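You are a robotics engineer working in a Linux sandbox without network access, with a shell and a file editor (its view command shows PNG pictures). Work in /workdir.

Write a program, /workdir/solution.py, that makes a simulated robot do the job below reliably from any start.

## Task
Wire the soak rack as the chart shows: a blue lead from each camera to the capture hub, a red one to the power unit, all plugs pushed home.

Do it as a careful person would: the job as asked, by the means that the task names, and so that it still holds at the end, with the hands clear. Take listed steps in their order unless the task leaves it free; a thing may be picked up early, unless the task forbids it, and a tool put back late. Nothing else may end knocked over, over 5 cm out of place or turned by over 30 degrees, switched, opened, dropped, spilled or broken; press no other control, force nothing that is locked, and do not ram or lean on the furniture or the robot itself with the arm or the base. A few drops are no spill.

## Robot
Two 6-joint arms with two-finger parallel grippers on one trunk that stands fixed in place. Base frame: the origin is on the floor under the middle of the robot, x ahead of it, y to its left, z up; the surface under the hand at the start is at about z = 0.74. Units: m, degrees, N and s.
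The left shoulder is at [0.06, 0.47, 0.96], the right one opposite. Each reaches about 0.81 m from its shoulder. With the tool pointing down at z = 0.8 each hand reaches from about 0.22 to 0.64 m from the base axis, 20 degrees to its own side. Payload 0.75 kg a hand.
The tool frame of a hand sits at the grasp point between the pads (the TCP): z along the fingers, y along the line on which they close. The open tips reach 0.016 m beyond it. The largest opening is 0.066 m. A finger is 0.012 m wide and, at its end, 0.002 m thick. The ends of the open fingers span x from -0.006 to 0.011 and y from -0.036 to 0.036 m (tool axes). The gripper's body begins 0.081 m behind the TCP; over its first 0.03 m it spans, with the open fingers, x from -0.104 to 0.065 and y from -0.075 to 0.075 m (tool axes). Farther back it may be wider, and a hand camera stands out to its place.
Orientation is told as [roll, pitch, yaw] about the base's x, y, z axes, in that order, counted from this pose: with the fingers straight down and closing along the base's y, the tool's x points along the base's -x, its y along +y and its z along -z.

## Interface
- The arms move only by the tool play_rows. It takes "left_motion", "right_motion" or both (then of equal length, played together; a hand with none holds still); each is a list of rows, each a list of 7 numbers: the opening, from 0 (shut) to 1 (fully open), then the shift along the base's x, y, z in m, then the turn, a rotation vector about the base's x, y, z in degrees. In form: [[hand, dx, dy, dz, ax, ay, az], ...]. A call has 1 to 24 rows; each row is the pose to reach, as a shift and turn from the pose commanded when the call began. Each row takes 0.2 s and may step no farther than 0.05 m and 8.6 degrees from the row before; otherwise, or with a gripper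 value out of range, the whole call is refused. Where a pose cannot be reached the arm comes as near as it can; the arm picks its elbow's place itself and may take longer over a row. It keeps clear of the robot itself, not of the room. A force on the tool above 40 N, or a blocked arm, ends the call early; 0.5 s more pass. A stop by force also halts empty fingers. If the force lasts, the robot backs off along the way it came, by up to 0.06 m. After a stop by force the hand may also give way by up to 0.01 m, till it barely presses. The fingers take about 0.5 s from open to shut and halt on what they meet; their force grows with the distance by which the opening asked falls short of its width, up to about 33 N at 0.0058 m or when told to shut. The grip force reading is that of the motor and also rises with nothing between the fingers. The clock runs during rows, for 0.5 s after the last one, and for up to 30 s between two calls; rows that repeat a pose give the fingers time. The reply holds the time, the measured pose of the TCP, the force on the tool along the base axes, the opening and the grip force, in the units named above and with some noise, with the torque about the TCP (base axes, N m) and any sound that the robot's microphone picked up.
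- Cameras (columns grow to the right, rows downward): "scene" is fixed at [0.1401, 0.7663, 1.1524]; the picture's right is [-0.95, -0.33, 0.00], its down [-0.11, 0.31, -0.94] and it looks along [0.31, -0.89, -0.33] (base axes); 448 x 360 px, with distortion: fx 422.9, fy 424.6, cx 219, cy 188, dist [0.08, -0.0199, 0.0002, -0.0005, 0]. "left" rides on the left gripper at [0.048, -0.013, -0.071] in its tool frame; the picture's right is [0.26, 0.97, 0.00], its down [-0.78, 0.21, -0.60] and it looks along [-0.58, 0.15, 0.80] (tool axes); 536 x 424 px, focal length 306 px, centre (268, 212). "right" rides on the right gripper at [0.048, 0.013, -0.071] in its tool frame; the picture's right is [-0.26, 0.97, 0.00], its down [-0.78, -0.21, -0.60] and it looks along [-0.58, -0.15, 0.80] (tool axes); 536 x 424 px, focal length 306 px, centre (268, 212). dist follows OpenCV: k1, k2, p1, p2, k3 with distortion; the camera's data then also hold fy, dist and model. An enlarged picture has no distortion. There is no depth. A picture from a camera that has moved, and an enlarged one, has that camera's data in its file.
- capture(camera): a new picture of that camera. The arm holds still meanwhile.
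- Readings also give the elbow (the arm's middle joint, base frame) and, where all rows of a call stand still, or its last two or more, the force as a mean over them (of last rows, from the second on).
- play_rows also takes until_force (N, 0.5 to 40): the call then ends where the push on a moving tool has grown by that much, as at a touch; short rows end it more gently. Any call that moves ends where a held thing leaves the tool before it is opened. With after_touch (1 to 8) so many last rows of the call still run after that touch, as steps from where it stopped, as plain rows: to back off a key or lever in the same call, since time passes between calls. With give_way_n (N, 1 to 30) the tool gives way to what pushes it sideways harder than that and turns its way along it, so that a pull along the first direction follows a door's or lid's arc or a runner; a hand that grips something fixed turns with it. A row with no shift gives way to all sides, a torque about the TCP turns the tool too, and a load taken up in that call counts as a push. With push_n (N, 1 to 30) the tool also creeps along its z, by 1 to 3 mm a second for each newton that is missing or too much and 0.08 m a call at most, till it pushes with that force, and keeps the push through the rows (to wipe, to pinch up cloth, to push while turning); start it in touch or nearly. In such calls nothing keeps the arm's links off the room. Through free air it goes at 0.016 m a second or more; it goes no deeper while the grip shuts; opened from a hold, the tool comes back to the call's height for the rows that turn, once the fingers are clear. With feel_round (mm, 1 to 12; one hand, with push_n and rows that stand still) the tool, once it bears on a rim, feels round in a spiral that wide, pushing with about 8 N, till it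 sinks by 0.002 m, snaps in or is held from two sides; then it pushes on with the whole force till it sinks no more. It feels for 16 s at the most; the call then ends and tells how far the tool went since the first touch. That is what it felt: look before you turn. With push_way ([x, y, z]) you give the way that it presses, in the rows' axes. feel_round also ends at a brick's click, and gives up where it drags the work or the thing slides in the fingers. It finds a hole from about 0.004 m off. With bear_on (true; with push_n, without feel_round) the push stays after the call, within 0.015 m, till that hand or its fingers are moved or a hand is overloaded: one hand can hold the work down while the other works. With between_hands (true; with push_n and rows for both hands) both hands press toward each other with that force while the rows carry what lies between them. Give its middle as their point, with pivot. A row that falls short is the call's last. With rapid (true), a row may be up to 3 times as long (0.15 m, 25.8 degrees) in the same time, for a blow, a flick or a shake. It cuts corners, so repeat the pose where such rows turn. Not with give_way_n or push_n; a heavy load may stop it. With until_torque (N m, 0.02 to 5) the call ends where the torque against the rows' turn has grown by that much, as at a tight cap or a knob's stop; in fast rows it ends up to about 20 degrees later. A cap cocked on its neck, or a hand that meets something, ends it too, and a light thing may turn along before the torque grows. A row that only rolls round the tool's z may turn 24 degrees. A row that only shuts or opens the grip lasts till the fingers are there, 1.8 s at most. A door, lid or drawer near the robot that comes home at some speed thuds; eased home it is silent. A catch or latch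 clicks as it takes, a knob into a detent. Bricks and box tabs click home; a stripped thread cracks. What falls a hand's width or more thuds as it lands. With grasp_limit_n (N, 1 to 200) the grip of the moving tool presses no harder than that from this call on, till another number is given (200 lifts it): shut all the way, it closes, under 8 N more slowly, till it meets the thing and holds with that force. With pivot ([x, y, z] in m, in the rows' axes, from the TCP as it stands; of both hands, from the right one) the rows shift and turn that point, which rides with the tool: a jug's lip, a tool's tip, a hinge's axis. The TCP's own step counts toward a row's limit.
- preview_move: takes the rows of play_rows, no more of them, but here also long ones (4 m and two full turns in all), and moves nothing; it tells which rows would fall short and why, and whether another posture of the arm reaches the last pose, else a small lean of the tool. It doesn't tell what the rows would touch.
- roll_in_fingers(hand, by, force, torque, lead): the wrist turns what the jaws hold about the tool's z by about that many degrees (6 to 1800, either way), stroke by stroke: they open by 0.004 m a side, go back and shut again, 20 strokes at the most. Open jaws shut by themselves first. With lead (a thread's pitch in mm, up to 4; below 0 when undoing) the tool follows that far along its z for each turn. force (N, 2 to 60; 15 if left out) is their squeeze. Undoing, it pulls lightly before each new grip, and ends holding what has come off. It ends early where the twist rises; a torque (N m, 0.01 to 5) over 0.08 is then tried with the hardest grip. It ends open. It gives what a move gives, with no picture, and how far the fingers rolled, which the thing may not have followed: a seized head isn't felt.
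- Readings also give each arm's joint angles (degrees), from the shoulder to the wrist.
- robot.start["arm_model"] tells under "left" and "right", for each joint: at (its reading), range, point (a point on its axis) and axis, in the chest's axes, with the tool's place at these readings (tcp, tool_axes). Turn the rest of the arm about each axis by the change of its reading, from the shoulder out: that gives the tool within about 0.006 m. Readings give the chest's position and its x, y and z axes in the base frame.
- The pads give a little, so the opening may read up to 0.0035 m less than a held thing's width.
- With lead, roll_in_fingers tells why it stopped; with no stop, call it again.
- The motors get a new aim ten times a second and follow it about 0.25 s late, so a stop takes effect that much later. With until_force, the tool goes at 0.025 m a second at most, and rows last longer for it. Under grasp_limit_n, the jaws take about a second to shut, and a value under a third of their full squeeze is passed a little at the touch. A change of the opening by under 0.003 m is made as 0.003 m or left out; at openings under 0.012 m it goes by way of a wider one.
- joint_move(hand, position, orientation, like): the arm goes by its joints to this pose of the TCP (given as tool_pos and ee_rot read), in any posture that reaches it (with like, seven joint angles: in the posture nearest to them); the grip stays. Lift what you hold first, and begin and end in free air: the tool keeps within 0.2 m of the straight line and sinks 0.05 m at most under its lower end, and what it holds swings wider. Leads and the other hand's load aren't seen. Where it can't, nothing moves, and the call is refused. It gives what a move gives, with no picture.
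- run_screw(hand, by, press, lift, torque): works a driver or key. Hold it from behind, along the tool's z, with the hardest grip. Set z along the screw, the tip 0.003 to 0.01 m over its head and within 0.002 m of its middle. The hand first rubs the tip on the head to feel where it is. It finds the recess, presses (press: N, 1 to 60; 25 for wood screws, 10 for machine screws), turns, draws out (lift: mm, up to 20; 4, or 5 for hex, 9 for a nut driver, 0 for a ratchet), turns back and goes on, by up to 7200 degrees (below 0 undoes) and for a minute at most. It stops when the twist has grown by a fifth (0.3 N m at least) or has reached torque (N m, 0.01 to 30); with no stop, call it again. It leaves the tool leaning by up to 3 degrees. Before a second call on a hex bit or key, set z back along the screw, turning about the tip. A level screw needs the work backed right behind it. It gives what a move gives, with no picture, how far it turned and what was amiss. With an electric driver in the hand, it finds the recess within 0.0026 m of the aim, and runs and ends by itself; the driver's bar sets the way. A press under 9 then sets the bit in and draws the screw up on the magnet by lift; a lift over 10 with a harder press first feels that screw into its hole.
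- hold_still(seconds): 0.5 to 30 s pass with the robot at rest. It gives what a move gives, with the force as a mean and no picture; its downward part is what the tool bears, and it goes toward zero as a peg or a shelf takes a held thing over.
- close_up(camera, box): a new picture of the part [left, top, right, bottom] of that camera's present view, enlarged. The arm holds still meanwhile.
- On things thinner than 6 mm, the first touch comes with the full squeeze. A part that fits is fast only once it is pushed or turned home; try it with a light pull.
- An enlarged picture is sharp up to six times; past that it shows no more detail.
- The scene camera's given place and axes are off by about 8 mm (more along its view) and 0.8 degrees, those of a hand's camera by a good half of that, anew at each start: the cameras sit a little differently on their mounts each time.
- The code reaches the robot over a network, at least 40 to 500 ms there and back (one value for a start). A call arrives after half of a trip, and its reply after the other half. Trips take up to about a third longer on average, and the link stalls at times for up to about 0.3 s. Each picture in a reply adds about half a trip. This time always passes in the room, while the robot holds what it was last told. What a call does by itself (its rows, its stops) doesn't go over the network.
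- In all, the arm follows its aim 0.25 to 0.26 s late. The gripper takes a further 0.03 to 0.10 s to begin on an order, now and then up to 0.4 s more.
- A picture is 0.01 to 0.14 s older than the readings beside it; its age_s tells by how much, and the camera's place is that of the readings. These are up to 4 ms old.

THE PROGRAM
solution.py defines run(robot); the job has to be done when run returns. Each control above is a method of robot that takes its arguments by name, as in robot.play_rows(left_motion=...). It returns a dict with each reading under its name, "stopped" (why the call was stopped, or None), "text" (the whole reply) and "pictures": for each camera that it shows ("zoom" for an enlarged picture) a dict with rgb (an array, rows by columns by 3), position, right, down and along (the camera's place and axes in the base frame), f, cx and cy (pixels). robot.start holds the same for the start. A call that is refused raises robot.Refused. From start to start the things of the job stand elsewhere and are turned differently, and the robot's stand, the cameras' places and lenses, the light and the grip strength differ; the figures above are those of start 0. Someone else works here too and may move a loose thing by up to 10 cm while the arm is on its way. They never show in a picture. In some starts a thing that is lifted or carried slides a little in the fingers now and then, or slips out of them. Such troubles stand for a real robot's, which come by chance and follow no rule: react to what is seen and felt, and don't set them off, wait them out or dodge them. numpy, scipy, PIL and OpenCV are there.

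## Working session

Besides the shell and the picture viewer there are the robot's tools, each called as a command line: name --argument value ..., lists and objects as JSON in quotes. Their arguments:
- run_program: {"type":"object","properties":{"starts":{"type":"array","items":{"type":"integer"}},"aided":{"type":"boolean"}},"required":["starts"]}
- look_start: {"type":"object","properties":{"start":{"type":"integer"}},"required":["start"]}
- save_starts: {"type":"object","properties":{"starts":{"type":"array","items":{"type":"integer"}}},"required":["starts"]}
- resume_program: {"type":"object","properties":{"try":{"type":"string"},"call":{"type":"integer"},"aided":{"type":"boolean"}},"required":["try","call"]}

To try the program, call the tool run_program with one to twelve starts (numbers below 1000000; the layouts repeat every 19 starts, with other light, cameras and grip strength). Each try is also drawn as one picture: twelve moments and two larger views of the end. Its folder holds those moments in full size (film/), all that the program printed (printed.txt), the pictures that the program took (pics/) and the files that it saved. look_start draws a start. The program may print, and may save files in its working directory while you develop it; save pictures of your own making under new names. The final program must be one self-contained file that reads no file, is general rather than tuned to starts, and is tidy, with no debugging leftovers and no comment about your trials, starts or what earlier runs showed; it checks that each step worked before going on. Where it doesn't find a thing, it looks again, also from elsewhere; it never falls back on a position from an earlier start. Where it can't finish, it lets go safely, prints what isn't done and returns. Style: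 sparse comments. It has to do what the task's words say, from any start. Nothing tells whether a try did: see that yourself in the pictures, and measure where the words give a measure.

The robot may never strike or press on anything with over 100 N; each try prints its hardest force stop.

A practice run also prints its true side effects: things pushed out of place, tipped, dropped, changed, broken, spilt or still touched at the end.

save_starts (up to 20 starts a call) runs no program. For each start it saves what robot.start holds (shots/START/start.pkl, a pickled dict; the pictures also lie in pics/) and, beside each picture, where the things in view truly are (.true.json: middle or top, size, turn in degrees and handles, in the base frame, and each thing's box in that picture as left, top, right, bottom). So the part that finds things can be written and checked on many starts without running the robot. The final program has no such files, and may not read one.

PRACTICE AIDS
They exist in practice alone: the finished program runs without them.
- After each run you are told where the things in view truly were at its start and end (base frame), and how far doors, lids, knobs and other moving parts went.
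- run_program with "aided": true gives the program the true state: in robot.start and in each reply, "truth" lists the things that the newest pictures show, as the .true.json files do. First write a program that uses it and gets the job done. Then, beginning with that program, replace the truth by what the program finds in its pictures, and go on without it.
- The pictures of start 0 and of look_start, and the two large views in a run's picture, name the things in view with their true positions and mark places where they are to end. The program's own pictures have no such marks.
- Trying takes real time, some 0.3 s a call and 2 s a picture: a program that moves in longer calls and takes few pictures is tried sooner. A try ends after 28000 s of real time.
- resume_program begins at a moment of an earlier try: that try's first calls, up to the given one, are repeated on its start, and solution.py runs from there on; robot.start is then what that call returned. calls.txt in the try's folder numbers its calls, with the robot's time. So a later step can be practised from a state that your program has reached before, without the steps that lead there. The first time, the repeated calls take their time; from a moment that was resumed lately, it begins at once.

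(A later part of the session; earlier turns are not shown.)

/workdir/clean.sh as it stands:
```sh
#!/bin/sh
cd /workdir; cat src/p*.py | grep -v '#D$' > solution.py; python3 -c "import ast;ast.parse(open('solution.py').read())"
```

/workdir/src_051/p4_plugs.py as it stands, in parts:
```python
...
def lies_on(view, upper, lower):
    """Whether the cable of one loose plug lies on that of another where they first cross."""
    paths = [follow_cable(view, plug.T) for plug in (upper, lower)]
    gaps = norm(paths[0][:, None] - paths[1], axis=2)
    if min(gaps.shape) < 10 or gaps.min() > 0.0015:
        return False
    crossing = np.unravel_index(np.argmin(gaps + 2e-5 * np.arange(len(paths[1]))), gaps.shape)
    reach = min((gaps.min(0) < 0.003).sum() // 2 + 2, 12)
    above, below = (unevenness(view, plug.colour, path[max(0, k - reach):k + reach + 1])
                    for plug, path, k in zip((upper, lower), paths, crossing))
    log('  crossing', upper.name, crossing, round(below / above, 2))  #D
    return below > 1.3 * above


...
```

```bash
cd /workdir; for r in runs/050_* runs/051_*; do echo "--- $r"; grep -E "crossing|== uncover|FAILED|unseen" $r/log.txt | cut -c1-150; done 2>/dev/null | head -200
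```

```text
--- runs/050_start279
  crossing blue plug for camera C (np.int64(51), np.int64(29)) 2.21
== uncover blue plug for camera C [-166.   112.9    4.5   -0.5    1.    42.6] [-170.    26.1    5.     0.    -0.     0. ] t 613.6 pic 77
--- runs/050_start286
  crossing blue plug for camera B (np.int64(100), np.int64(101)) 0.51
  crossing blue plug for camera B (np.int64(52), np.int64(101)) 3.09
== uncover blue plug for camera B [-166.5  207.4    4.5    0.7    0.7    8.2] [-170.    87.2    5.     0.    -0.     0. ] t 1110.6 pic 129
--- runs/050_start287
  crossing blue plug for camera C (np.int64(27), np.int64(25)) 2.21
== uncover blue plug for camera C [-168.    94.3    4.3   -2.7    1.    25.6] [-170.    24.4    5.     0.    -0.     0. ] t 988.7 pic 117
--- runs/050_start289
  crossing red plug for power unit port 1 (np.int64(101), np.int64(70)) 0.57
  crossing blue plug for camera C (np.int64(25), np.int64(24)) 2.03
== uncover blue plug for camera C [-169.4  114.3    4.3   -2.4    1.    29.1] [-170.    42.7    5.     0.    -0.     0. ] t 1091.3 pic 128
  crossing blue plug for camera A (np.int64(45), np.int64(73)) 2.55
== uncover blue plug for camera A [-168.5  309.1    4.4    1.6    0.9    0.5] [-150.  237.    5.    0.   -0.    0.] t 1396.6 pic 163
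--- runs/050_start291
--- runs/050_start293
  crossing red plug for camera B (np.int64(71), np.int64(100)) 2.22
== uncover red plug for camera B [-168.8 -117.9    5.1    0.1    1.1   -8.6] [-170.     7.6    6.     0.    -0.     0. ] t 587.8 pic 78
  crossing red plug for camera B (np.int64(2), np.int64(57)) 0.87
  crossing red plug for camera D (np.int64(89), np.int64(52)) 0.37
  FAILED Failed('the fingers closed to 2 mm') 
  FAILED Failed('it could not be made out in the fingers') 
--- runs/050_start298
  crossing red plug for camera A (np.int64(86), np.int64(87)) 1.26
  crossing blue plug for camera C (np.int64(47), np.int64(29)) 2.35
== uncover blue plug for camera C [-165.   108.     4.4   -1.1    1.2   39.3] [-170.    26.6    5.     0.    -0.     0. ] t 717.3 pic 77
--- runs/050_start306
  crossing blue plug for camera C (np.int64(25), np.int64(25)) 2.7
== uncover blue plug for camera C [-170.   106.9    4.2   -2.     1.1   28.8] [-170.    34.7    5.     0.    -0.     0. ] t 1052.0 pic 113
--- runs/050_start308
  crossing blue plug for camera C (np.int64(26), np.int64(24)) 2.45
== uncover blue plug for camera C [-170.2  116.4    4.2   -2.1    1.1   31.8] [-170.    42.5    5.     0.    -0.     0. ] t 1222.2 pic 141
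  crossing blue plug for camera A (np.int64(44), np.int64(73)) 3.83
== uncover blue plug for camera A [-169.4  308.     4.4    1.4    0.8    0.4] [-150.   237.3    5.     0.    -0.     0. ] t 1558.2 pic 176
--- runs/050_start312
  crossing red plug for camera B (np.int64(65), np.int64(93)) 2.67
== uncover red plug for camera B [-168.4 -114.9    5.3    0.2    1.    -6.2] [-170.     3.9    6.     0.    -0.     0. ] t 611.2 pic 78
  crossing red plug for camera D (np.int64(84), np.int64(53)) 0.25
--- runs/050_start317
  crossing red plug for camera A (np.int64(81), np.int64(86)) 1.48
== uncover red plug for camera A [-168.2  -31.4    5.5    0.2    0.5   -5.7] [-150.    45.1    6.     0.    -0.     0. ] t 614.8 pic 70
  crossing blue plug for camera C (np.int64(48), np.int64(30)) 2.02
== uncover blue plug for camera C [-164.6  110.4    4.5    0.     0.9   37.6] [-150.    31.8    5.     0.    -0.     0. ] t 730.8 pic 81
  FAILED Failed('the fingers came down on something') 
--- runs/050_start327
  FAILED Failed('the left arm stopped in row 1 (left hand): the force on the tool passed its limit at 40 N (the readings are from after the stop); the
  crossing blue plug for camera C (np.int64(25), np.int64(24)) 2.57
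== uncover blue plug for camera C [-169.   114.8    4.3   -2.8    0.8   29.5] [-170.    42.9    5.     0.    -0.     0. ] t 1094.2 pic 134
  crossing blue plug for camera A (np.int64(42), np.int64(73)) 3.08
== uncover blue plug for camera A [-168.9  309.7    4.3    1.6    1.     1.1] [-150.   230.2    5.     0.    -0.     0. ] t 1401.1 pic 170
  FAILED Failed('the left arm fell short') 
--- runs/051_start278
  crossing red plug for camera C (np.int64(84), np.int64(94)) 1.26
  crossing red plug for camera C (np.int64(16), np.int64(99)) 0.23
  FAILED Failed('the left arm stopped in row 1 (left hand): the force on the tool passed its limit at 40 N (the readings are from after the stop); the
  crossing red plug for camera D (np.int64(100), np.int64(97)) 2.5
== uncover red plug for camera D [-168.  -319.6    5.5   -0.1    0.7  -10.8] [-150. -251.    6.    0.   -0.    0.] t 1394.7 pic 153
  crossing red plug for camera D (np.int64(27), np.int64(18)) 1.12
--- runs/051_start280
  FAILED Failed('the labels on the rack were not made out') 
--- runs/051_start281
  crossing red plug for camera B (np.int64(18), np.int64(91)) 0.24
  crossing blue plug for camera B (np.int64(18), np.int64(75)) 0.37
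  crossing blue plug for camera A (np.int64(18), np.int64(79)) 0.29
--- runs/051_start282
--- runs/051_start283
  crossing blue plug for camera B (np.int64(64), np.int64(48)) 2.73
== uncover blue plug for camera B [-166.7  219.9    4.5    2.2    0.6   17. ] [-170.   148.3    5.     0.    -0.     0. ] t 896.1 pic 112
  crossing blue plug for camera B (np.int64(60), np.int64(69)) 5.9
== uncover blue plug for camera B [-166.9  147.9    4.6    1.     0.4   -9. ] [-170.    85.4    5.     0.    -0.     0. ] t 978.7 pic 123
--- runs/051_start285
--- runs/051_start288
  crossing blue plug for camera C (np.int64(39), np.int64(71)) 0.29
  crossing blue plug for camera C (np.int64(43), np.int64(108)) 3.3
== uncover blue plug for camera C [-169.4  137.6    4.5    0.8    0.7   -6.5] [-170.    17.6    5.     0.    -0.     0. ] t 670.3 pic 84
  crossing red plug for camera B (np.int64(21), np.int64(35)) 2.57
== uncover red plug for camera B [-170.7  -94.2    5.2   -0.3    1.2  -27.9] [-170.   -20.3    6.     0.    -0.     0. ] t 825.8 pic 102
--- runs/051_start290
  crossing red plug for camera A (np.int64(20), np.int64(93)) 0.14
--- runs/051_start292
  crossing blue plug for camera B (np.int64(27), np.int64(100)) 0.32
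  crossing blue plug for camera A (np.int64(107), np.int64(109)) 2.13
== uncover blue plug for camera A [-169.9  309.9    4.5    1.4    0.6   10.8] [-150.   218.5    5.     0.    -0.     0. ] t 1233.9 pic 144
  crossing blue plug for camera A (np.int64(24), np.int64(20)) 0.22
--- runs/051_start294
  crossing red plug for camera A (np.int64(66), np.int64(79)) 6.97
== uncover red plug for camera A [-166.7  -38.3    5.2   -0.3    1.1   -6.7] [-150.    41.4    6.     0.    -0.     0. ] t 691.2 pic 77
  crossing red plug for camera A (np.int64(62), np.int64(54)) 8.4
== uncover red plug for camera A [-149.5   39.9    5.5    0.2    0.8   11.7] [-170.    91.9    6.     0.    -0.     0. ] t 798.5 pic 88
  crossing red plug for camera C (np.int64(18), np.int64(99)) 0.52
--- runs/051_start295
  crossing blue plug for camera B (np.int64(70), np.int64(62)) 0.22
  crossing blue plug for camera B (np.int64(31), np.int64(71)) 0.48
--- runs/051_start296
  crossing red plug for camera A (np.int64(73), np.int64(52)) 7.22
== uncover red plug for camera A [-163.7  -32.4    5.6    0.     0.5   -9.8] [-170.    47.3    6.     0.    -0.     0. ] t 653.4 pic 77
  crossing red plug for camera A (np.int64(5), np.int64(17)) 1.72
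== uncover red plug for camera A [-167.9   49.9    5.9   -0.1   -0.1    5.5] [-150.    97.1    6.     0.    -0.     0. ] t 753.0 pic 88
  FAILED Failed('the left arm stopped in row 3 (left hand): the force on the tool passed its limit at 40 N (the readings are from after the stop); the
  crossing blue plug for camera B (np.int64(78), np.int64(53)) 0.45
```

```bash
cd /workdir; cat src/p2_bench.py | cut -c1-170 | head -200; cat src/p3_model.py
```

```text
# The bench and its labels

SOCKET_Z = 0.0323
BOX_TOP = SOCKET_Z + 0.0344
BOX_Y = {"blue": 0.240, "red": -0.240}
PORT_PITCH = 0.034
BAY_PITCH = 0.070
CAMERAS = "ABCD"
BOXES = np.array([[[0, -0.32, 0], [0.09, 0.32, BOX_TOP]], [[0.015, -0.135, 0], [0.09, 0.135, 0.112]]])

GLYPH_HEIGHT = 32
GLYPH_WIDTHS = {"1": 22, "2": 22, "3": 22, "4": 25, "A": 31, "B": 29, "C": 30, "D": 29,
                "DATA": 114, "POWER": 163, "CAPTURE": 210, "HUB": 94, "UNIT": 92}
GLYPH_BITS = (
    "eNqNlj3O3DYQhkegEbkwzAsESx/hA9JsESyv5HRbCCKDFClzBPsmUZ3mu0CAsEsZIhUNMJy8Q1Jeaf/gBR7sH8n5"
    "e2dEtZAZgfZkjEBkTmAGE+AHLwcI/z9j9OS0H9h4xdaP7LwGhgtZzuQ+JXImUTFpyDapZPKYTDHRMgfjeAHeWIZP"
    "Bf4lMkMgSzQsox8izk3GY6NX2XlVnB9KJnJ5XGxqmDSGStbByrmOvxRXuGKzyya5NEYbifQCPJEFztPAnhTQwPyD"
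    "KF498Qgrox+T9iaO3sILhz1M+o9HOSJCBiq6v5PquZH/WNKLj4yPiBIpQeDyEQnAx0/E2RAHi8WGMkA6iCMohhz/"
    "LsWBm/UIVJDT+qWdq7jZqfYUP3ld8vWcrCvIZUAuw+w4FugAuawgnzgquIQ8tpyaWN2BcVSfg2Z4D3OIL9ugs9TM"
    "ERVobUbtrJAa5pr+/0nWyh7Zixpks0A0i4IeVFReLYMfPHzKj2ItYrzbqnq5ZS4N+Ab/RF+wY5PN2Jrgf9StTovE"
    "hWKQxPkjkiy5uIf4vTI9QOISIPBioWsTRrGV9MbeIPZcaRnZv74DB4AjlCwAWDgiVOhC9umuK8cnBHkgtwDqyOcE"
    "yqmu0U1G0D7HekYN0oIRDOUIf89E7wHdY+pIHTo3OZme7FsRG/uYWGIqtVdc1dQmJksuoC8g9xlgziAmgF7ZxeR6"
    "TEONqfchlZ6/95hM6Z6/85jnPERKD5g6swJjJPdbxOmhI+0p4wSR3JSOmuJbnyx62ydRJ5lv0EQWbUwN0Ys93/bH"
    "Tkuu68hG9MhGt6rpqMqD1PLVhapfYZG6CQFkyV0grjpqmqp1MJd6oBY4V2wEW/dgFRxysVPPSrUGw3qO4q4l1d+t"
    "nFPkf6xbWk1Da8jY/Dpepexl02+847+Sx3CaVDidN0zy27hsOWxov6nGmfzpY9PD4aZUzH9udH1Bc5LaT3fIlURJ"
    "ZXxnYZkVBzdyrLOQf8VY+qUYHgo0MiMjJ0jpHelYp1Sfn1UbZjtDF3U9Q+uMSRvyRRNXs1NhdiqZnUljfo6LCjI/"
    "N6G+odZ/h1Yn3eqkeg+iqGo3V9Brufed9F/Y959pjzlfxSD9q7Z6Gkrr832+P8CHdX7wbU/maUiYE53hlrnjkHv3"
    "Kv3YetIAjZ4c4U7t/v6avoH5wTyrM0J8erL33HV87Pr90PQkz6sAIkjbmbnJy6lzfcey/XdZI4+2lfqsArHjLfPN"
    "2Hlp9utd7oYfvpRZ5lmnzredrkXL5aJltWr5tQiGfwa+6hnLDkOuWtr3kv1L/Cz37M+4s6Fnd8x7ao/vufTwNPiq"
    "+7fQ8JHefe8e2Km8/l3aFfDb+KjDm23deaNPW+t2d1ZJnZd7dW61rnc112v6DCe6+MlrsZk7qSM6Ci/Ht3RnbhX3"
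    "BJl/Z9zxVqYHSF0wm0HE/S83vcndD+h6n17vf6Nvc4EXvhNzy5Paxu2u4l+/8/r83+xPndhzWvv6Qbxfr36d7Prk"
    "sfWZvGAURTybcrvimDoYQvuhrdxqdHtWi+PGbu73z3szq9h/P9/cdeZ+AbmGh1rTa52t9sWGh5OU+zn/AwV3U0Q=")


def load_stencils():
    bits = np.unpackbits(np.frombuffer(zlib.decompress(base64.b64decode(GLYPH_BITS)), np.uint8))
    sheet = bits.reshape(-1, GLYPH_HEIGHT).T
    cuts = np.cumsum(list(GLYPH_WIDTHS.values()))[:-1]
    shapes = dict(zip(GLYPH_WIDTHS, np.split(sheet, cuts, axis=1)))
    shapes["slot"] = np.pad(np.zeros((26, 61)), 3, constant_values=1)
    shapes["jack"] = np.abs(np.hypot(*(np.mgrid[:32, :32] - 15.5)) - 14.4) < 1.6
    return {name: np.pad(shape.astype(np.float32), 7) for name, shape in shapes.items()}


def port_y(colour, number):
    return BOX_Y[colour] + (2.5 - number) * PORT_PITCH


def bay_y(camera, colour=None):
    side = {"blue": 0.5, "red": -0.5, None: 0}[colour]
    return (1.5 - CAMERAS.index(camera)) * BAY_PITCH + side * PORT_PITCH


def list_labels():
    """Each label's stencil name, its centre, and its steps for one stencil pixel."""
    labels = []

    def front(name, y, above, height):
        e = height / GLYPH_HEIGHT
        labels.append((name, *np.array([[0, y, SOCKET_Z + above], [0, -e, 0], [0, 0, -e]])))

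    def top(name, y, x, height):
        e = height / GLYPH_HEIGHT
        labels.append((name, *np.array([[x, y, BOX_TOP], [0, -e, 0], [-e, 0, 0]])))

    for colour, shape, height in (("blue", "slot", 0.0071), ("red", "jack", 0.0079)):
        for number, aside in zip(range(1, 5), (-0.0002, 0.0002, 0.0002, 0.0001)):
            y = port_y(colour, number)
            front(str(number), y + aside, 0.0211, 0.0134)
            top(str(number), y + aside, 0.0143, 0.0163)
            front(shape, y, 0, height)
        for camera in CAMERAS:
            front(shape, bay_y(camera, colour), 0, height)
    for camera in CAMERAS:
        front(camera, bay_y(camera), 0.0231, 0.0133)
        top(camera, bay_y(camera), 0.0124, 0.0163)
        front("DATA", bay_y(camera, "blue"), -0.01685, 0.0059)
        front("POWER", bay_y(camera, "red"), -0.01685, 0.0046)
    top("CAPTURE", BOX_Y["blue"] + 0.0190, 0.0504, 0.0113)
    top("HUB", BOX_Y["blue"] - 0.0396, 0.0504, 0.0113)
    top("POWER", BOX_Y["red"] + 0.0230, 0.0505, 0.0130)
    top("UNIT", BOX_Y["red"] - 0.0350, 0.0505, 0.0133)
    return labels


STENCILS = load_stencils()
LABELS = list_labels()


def label_scores(view, white, label, reach):
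    """How well a label matches at each shift from where it is expected."""
    name, centre, across, down = label
    stencil = STENCILS[name]
    h, w = stencil.shape
    frame = np.array([[0, 0], [w, 0], [w, h], [0, h]]) - 0.5
    corners = centre + np.outer(frame[:, 0] - (w - 1) / 2, across)
    corners += np.outer(frame[:, 1] - (h - 1) / 2, down)
    if view.local(corners)[:, 2].min() < 0.02:
        return None
    px = view.project(corners)
    lo, hi = np.floor(px.min(0)).astype(int), np.ceil(px.max(0)).astype(int) + 1
    a, b = np.maximum(lo - reach, 0), np.minimum(hi + reach, view.size)
    area = cv2.contourArea(px.astype(np.float32), True)
    if (b - a < hi - lo + 2).any() or area < 7 * norm(np.diff(px[:3], axis=0), axis=1).max():
        return None
    fine = 3 if area < 6000 else 1
    H = cv2.getPerspectiveTransform(frame.astype(np.float32),
                                    ((px - lo + 0.5) * fine - 0.5).astype(np.float32))
    size = tuple(int(v) for v in hi - lo)
    both = cv2.warpPerspective(np.dstack([stencil, np.ones_like(stencil)]), H,
                               (size[0] * fine, size[1] * fine))
    both = cv2.resize(both, size, interpolation=cv2.INTER_AREA)
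    scores = cv2.matchTemplate(white[a[1]:b[1], a[0]:b[0]],
                               cv2.GaussianBlur(both[..., 0], (0, 0), 0.7), cv2.TM_CCOEFF_NORMED,
                               mask=(both[..., 1] > 0.5).astype(np.float32))
    scores[~(np.abs(scores) < 1.001)] = 0
    out = np.zeros((2 * reach + 1,) * 2, np.float32)
    x, y = a - lo + reach
    out[y:y + scores.shape[0], x:x + scores.shape[1]] = scores
    return out


def peak(scores):
    """Place of the best score from the middle, to a fraction of a pixel, and that score."""
    y, x = np.unravel_index(np.argmax(scores), scores.shape)
    n = np.pad(scores, 1)[y:y + 3, x:x + 3].astype(float)
    slope = np.array([n[1, 2] - n[1, 0], n[2, 1] - n[0, 1]]) / 2
    mixed = (n[2, 2] + n[0, 0] - n[0, 2] - n[2, 0]) / 4
    bend = np.array([[n[1, 2] + n[1, 0] - 2 * n[1, 1], mixed],
                     [mixed, n[2, 1] + n[0, 1] - 2 * n[1, 1]]])
    if (n == 0).any() or np.linalg.det(bend) < 1e-9:
        return np.zeros(2), 0
    step = np.clip(np.linalg.solve(bend, slope), -1, 1)
    return np.array([x, y]) - step - (len(scores) - 1) / 2, n[1, 1]


def fit_camera(view, points, pixels, expected, spread):
    """Moves the view's camera to fit; returns the errors and the fit's normal equations."""
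    prior = np.linalg.inv(spread)
    for soft in (20, 8, 3, 1.5, 1, 1, 1):
        slopes = view.slopes(points)
        J = -np.concatenate([slopes, np.cross((points - view.T[:3, 3])[:, None], slopes)], 2)
        error = pixels - view.project(points)
        weight = 1 / (1 + (norm(error, axis=1) / soft) ** 2) / 0.35 ** 2
        info = np.einsum("n,nia,nib->ab", weight, J, J)
        pull = np.einsum("n,nia,ni->a", weight, J, error)
        step = np.linalg.solve(info + prior, pull + prior @ twist(expected, view.T))
        view.T = moved(view.T, step)
    return norm(error, axis=1), info, pull - info @ step


def find_labels(view, spread):
    """Corrects the view's camera pose, known within the covariance spread, on the labels."""
    expected = view.T
    white = cv2.GaussianBlur(view.rgb.min(2).astype(np.float32), (0, 0), 0.5)
    distance = max(0.08, norm(view.T[[0, 2], 3] - [0, SOCKET_Z]))
    doubt = np.sqrt(np.diag(spread))
    reach = int(np.clip(2.5 * view.f * np.hypot(doubt[:3].max() / distance, doubt[3:].max()), 8, 60))
    if reach > 16:
        maps = [(label, label_scores(view, white, label, reach)) for label in LABELS
                if label[0] not in ("slot", "jack")]
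        maps = [(label, m) for label, m in maps if m is not None]
        if len(maps) < 3:
            return 0, None, None
        votes = sum(cv2.dilate(np.clip(m - 0.5, 0, 1) ** 2, np.ones((17, 17))) for _, m in maps)
        y, x = np.unravel_index(np.argmax(cv2.GaussianBlur(votes, (0, 0), 3)), votes.shape)
        window = np.zeros_like(votes)
        window[max(0, y - 12):y + 13, max(0, x - 12):x + 13] = 1
        hits = [(label[1], *peak(m * window)) for label, m in maps]
        hits = [(point, view.project(point) + shift) for point, shift, s in hits if s > 0.68]
        if len(hits) < 3:
            return 0, None, None
        fit_camera(view, *map(np.array, zip(*hits)), expected, spread)
    for near in (min(reach, 12), 4):
        hits = []
        for label in LABELS:
            scores = label_scores(view, white, label, near)
            shift, score = (None, 0) if scores is None else peak(scores)
            if score > (0.66 if label[0] in ("slot", "jack") else 0.8):
                hits.append((label[1], view.project(label[1]) + shift))
        if not hits:
            view.T = expected
            return 0, None, None
        errors, info, pull = fit_camera(view, *map(np.array, zip(*hits)), expected, spread)
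    return int((errors < 1.5).sum()), info, pull


# Arm model

JOINTS = [0, 1, 3, 4, 5, 6]
# Unknowns: joint offsets, camera mount, the bench's pose, sag of the joints, link lengths.
PRIOR = np.r_[0.025, 0.012, 0.012, 0.06, 0.03, 0.06, [0.005] * 3, [0.008] * 3,
              0.04, 0.04, 0.01, 0.004, 0.004, 0.03, 0.002, 0.002, 0.01, 0.002, 0.002]
PLAY = np.radians([0.05, 0.05, 0.07, 0.12, 0.12, 0.12])


def read_pose(reply, side):
    return pose(euler(*reply[f"{side}_ee_rot"]) @ DOWN, reply[f"{side}_tool_pos"])


class Model:
    """Kinematics of one arm, as read and as it truly stands in the bench frame."""

    def __init__(self, start, side):
        data = start["arm_model"][side]
        self.at = np.radians(data["at"])[JOINTS]
        self.limits = np.radians(data["range"])[JOINTS]
        self.axes = np.array(data["axis"])[JOINTS]
        self.axes /= norm(self.axes, axis=1, keepdims=True)
        self.points = np.array(data["point"])[JOINTS] + start["chest position"]
        self.tool = pose(rot(rotvec(np.array(data["tool_axes"]).T)),
                         np.add(data["tcp"], start["chest position"]))
        self.mount = inverse(read_pose(start, side)) @ camera_pose(start["pictures"][side])
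        self.bench = np.eye(4)
        self.unknowns = np.zeros(len(PRIOR))
        self.spread = np.diag(PRIOR ** 2)
        self.play = np.zeros(6)
        self.sightings = []

    def chain(self, q):
        """The tool's pose in the base frame, with the joints' axes and places."""
        R, t = np.eye(3), np.zeros(3)
        axes, points = np.empty((2, 6, 3))
        for k, (axis, point) in enumerate(zip(self.axes, self.points)):
            axes[k], points[k] = R @ axis, R @ point + t
            R = R @ rot(axis * (q[k] - self.at[k]))
            t = points[k] - R @ point
        return pose(R, t) @ self.tool, axes, points

    def read(self, q):
        T, axes, points = self.chain(q)
        return T, np.r_[np.cross(axes, T[:3, 3] - points).T, axes.T]

    def true(self, q):
        """The tool's pose in the bench frame and its Jacobian."""
        T, axes, points, _, _ = self.corrected(q, self.play)
        return T, np.r_[np.cross(axes, T[:3, 3] - points).T, axes.T]

    @staticmethod
    def loads(T, axes, points):
        """Gravity's torque on the shoulder, the elbow and the wrist."""
        masses = np.array([points[2], points[4], T[:3, 3]]) * [[7], [7], [4]]
        arms = np.cumsum(masses[::-1], 0)[::-1] - points[[1, 2, 4]] * [[18], [11], [4]]
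        return arms[:, 0] * axes[[1, 2, 4], 1] - arms[:, 1] * axes[[1, 2, 4], 0]

    def corrected(self, q, play):
        u = self.unknowns
        loads = self.loads(*self.chain(q))
        q = q + u[:6] + play
        q[[1, 2, 4]] += u[18:21] * loads
        T, axes, points = self.chain(q)
        B = self.base()
        points = apply(B, points)
        links = np.array([points[2] - points[1], points[4] - points[2]])
        links /= norm(links, axis=1, keepdims=True)
        return moved(B @ T, u[21:23] @ links), axes @ B[:3, :3].T, points, loads, links

    def base(self):
        return pose(rot(self.unknowns[15:18]), self.unknowns[12:15]) @ self.bench

    def wrist(self, goal):
        return apply(goal @ inverse(self.tool), self.points[4])

    def stretch(self, goal):
        """Distance from the shoulder to the wrist at a pose of the tool."""
        return norm(self.wrist(goal) - apply(self.base(), self.points[1]))

    def lens(self):
        """The camera's pose in the tool frame."""
        return moved(self.mount, self.unknowns[6:12])

    def camera(self, q, play):
        """The camera's pose, and how it moves with the unknowns and with the joints."""
        T, axes, points, loads, links = self.corrected(q, play)
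        C = T @ self.lens()
        J = np.r_[np.cross(axes, C[:3, 3] - points).T, axes.T]
        H = np.zeros((6, len(PRIOR)))
        H[:, :6] = J
        H[:3, 6:9] = H[3:, 9:12] = T[:3, :3]
        H[:, 12:18] = np.eye(6)
        H[:3, 15:18] = np.cross(np.eye(3), C[:3, 3] - self.unknowns[12:15]).T
        H[:, 18:21] = J[:, [1, 2, 4]] * loads
        H[:3, 21:23] = links.T
        return C, H, J

    def solve(self, goal, q, forward):
        """Joint angles near q for a pose, and the distance and angle left over."""
        for _ in range(25):
            T, J = forward(q)
            error = twist(goal, T) * [1, 1, 1, 0.2, 0.2, 0.2]
            J = J * np.array([1, 1, 1, 0.2, 0.2, 0.2])[:, None]
            step = np.linalg.solve(J.T @ J + 1e-5 * np.eye(6), J.T @ error)
            if norm(error) < 2e-5 or np.abs(step).max() < 1e-5:
                break
            q = q + step * min(1, 0.25 / np.abs(step).max())
            q = np.clip(q, *self.limits.T)
        return q, norm(error)

    def view(self, picture, q, learn=True):
        """The picture with its camera placed in the bench frame, and the count of labels seen."""
        q, _ = self.solve(camera_pose(picture) @ inverse(self.mount), q, self.read)
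        C, H, J = self.camera(q, np.zeros(6))
        noise = (J * PLAY ** 2) @ J.T + np.diag([2e-4] * 3 + [5e-4] * 3) ** 2
        view = View(picture, C)
        view.labels, info, pull = find_labels(view, H @ self.spread @ H.T + noise)
        if learn and view.labels >= (1 if len(self.sightings) > 3 else 6):
            soften = np.linalg.inv(np.eye(6) + info @ noise)
            self.sightings.append((q, view.T, soften @ info, soften @ pull))
            self.calibrate()
            C, _, J = self.camera(q, np.zeros(6))
            self.play = PLAY ** 2 * (J.T @ soften @ (info @ twist(view.T, C) + pull))
        elif learn:
            view.T, self.play = C, np.zeros(6)
        return view

    def calibrate(self):
        for _ in range(4 if len(self.sightings) < 8 else 1):
            normal, right = np.diag(PRIOR ** -2), -self.unknowns / PRIOR ** 2
            for q, seen, info, pull in self.sightings:
                C, H, _ = self.camera(q, np.zeros(6))
                error = twist(seen, C)
                weight = 1 / (1 + error @ info @ error / 60) if len(self.sightings) >= 8 else 1
                normal = normal + weight * H.T @ info @ H
                right = right + weight * H.T @ (info @ error + pull)
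            self.spread = np.linalg.inv(normal)
            self.unknowns = self.unknowns + self.spread @ right

    def find_bench(self, picture, q):
        """Searches a picture for the boxes, wherever they stand ahead."""
        best, found = 0, None
        for x, y in itertools.product((0.54, 0.48, 0.60), sorted(np.arange(-4, 5) * 0.05, key=abs)):
            self.bench = pose(None, [-x, -y, -0.74])
            view = self.view(picture, q, learn=False)
            if view.labels > best:
                best, found = view.labels, pose(None, [*(view.T[:3, 3] - picture["position"])[:2], -0.74])
            if best >= 16:
                break
        self.bench = found if best >= 8 else np.eye(4)
        return best >= 8
```

```bash
cd /workdir; sed -i 's/return below > 1.3 \* above/return below > 1.8 * above/' src/p4_plugs.py; ./clean.sh; grep -nE "log\(|keep\(|dump\(|OUT|fmt\(|mm\(|traceback|#D" solution.py; wc solution.py; python3 -m pyflakes solution.py 2>&1 | head; cp -r src src_052; cp solution.py solution_052.py
```

```text
536:        light = np.log(rgb.sum(2) + 20)
765:    light = np.log(sample(view.smooth, view.project(lines))[..., 2 if colour == "blue" else 0] + 10)
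 1900 10929 88598 solution.py
python3.13: No module named pyflakes
```

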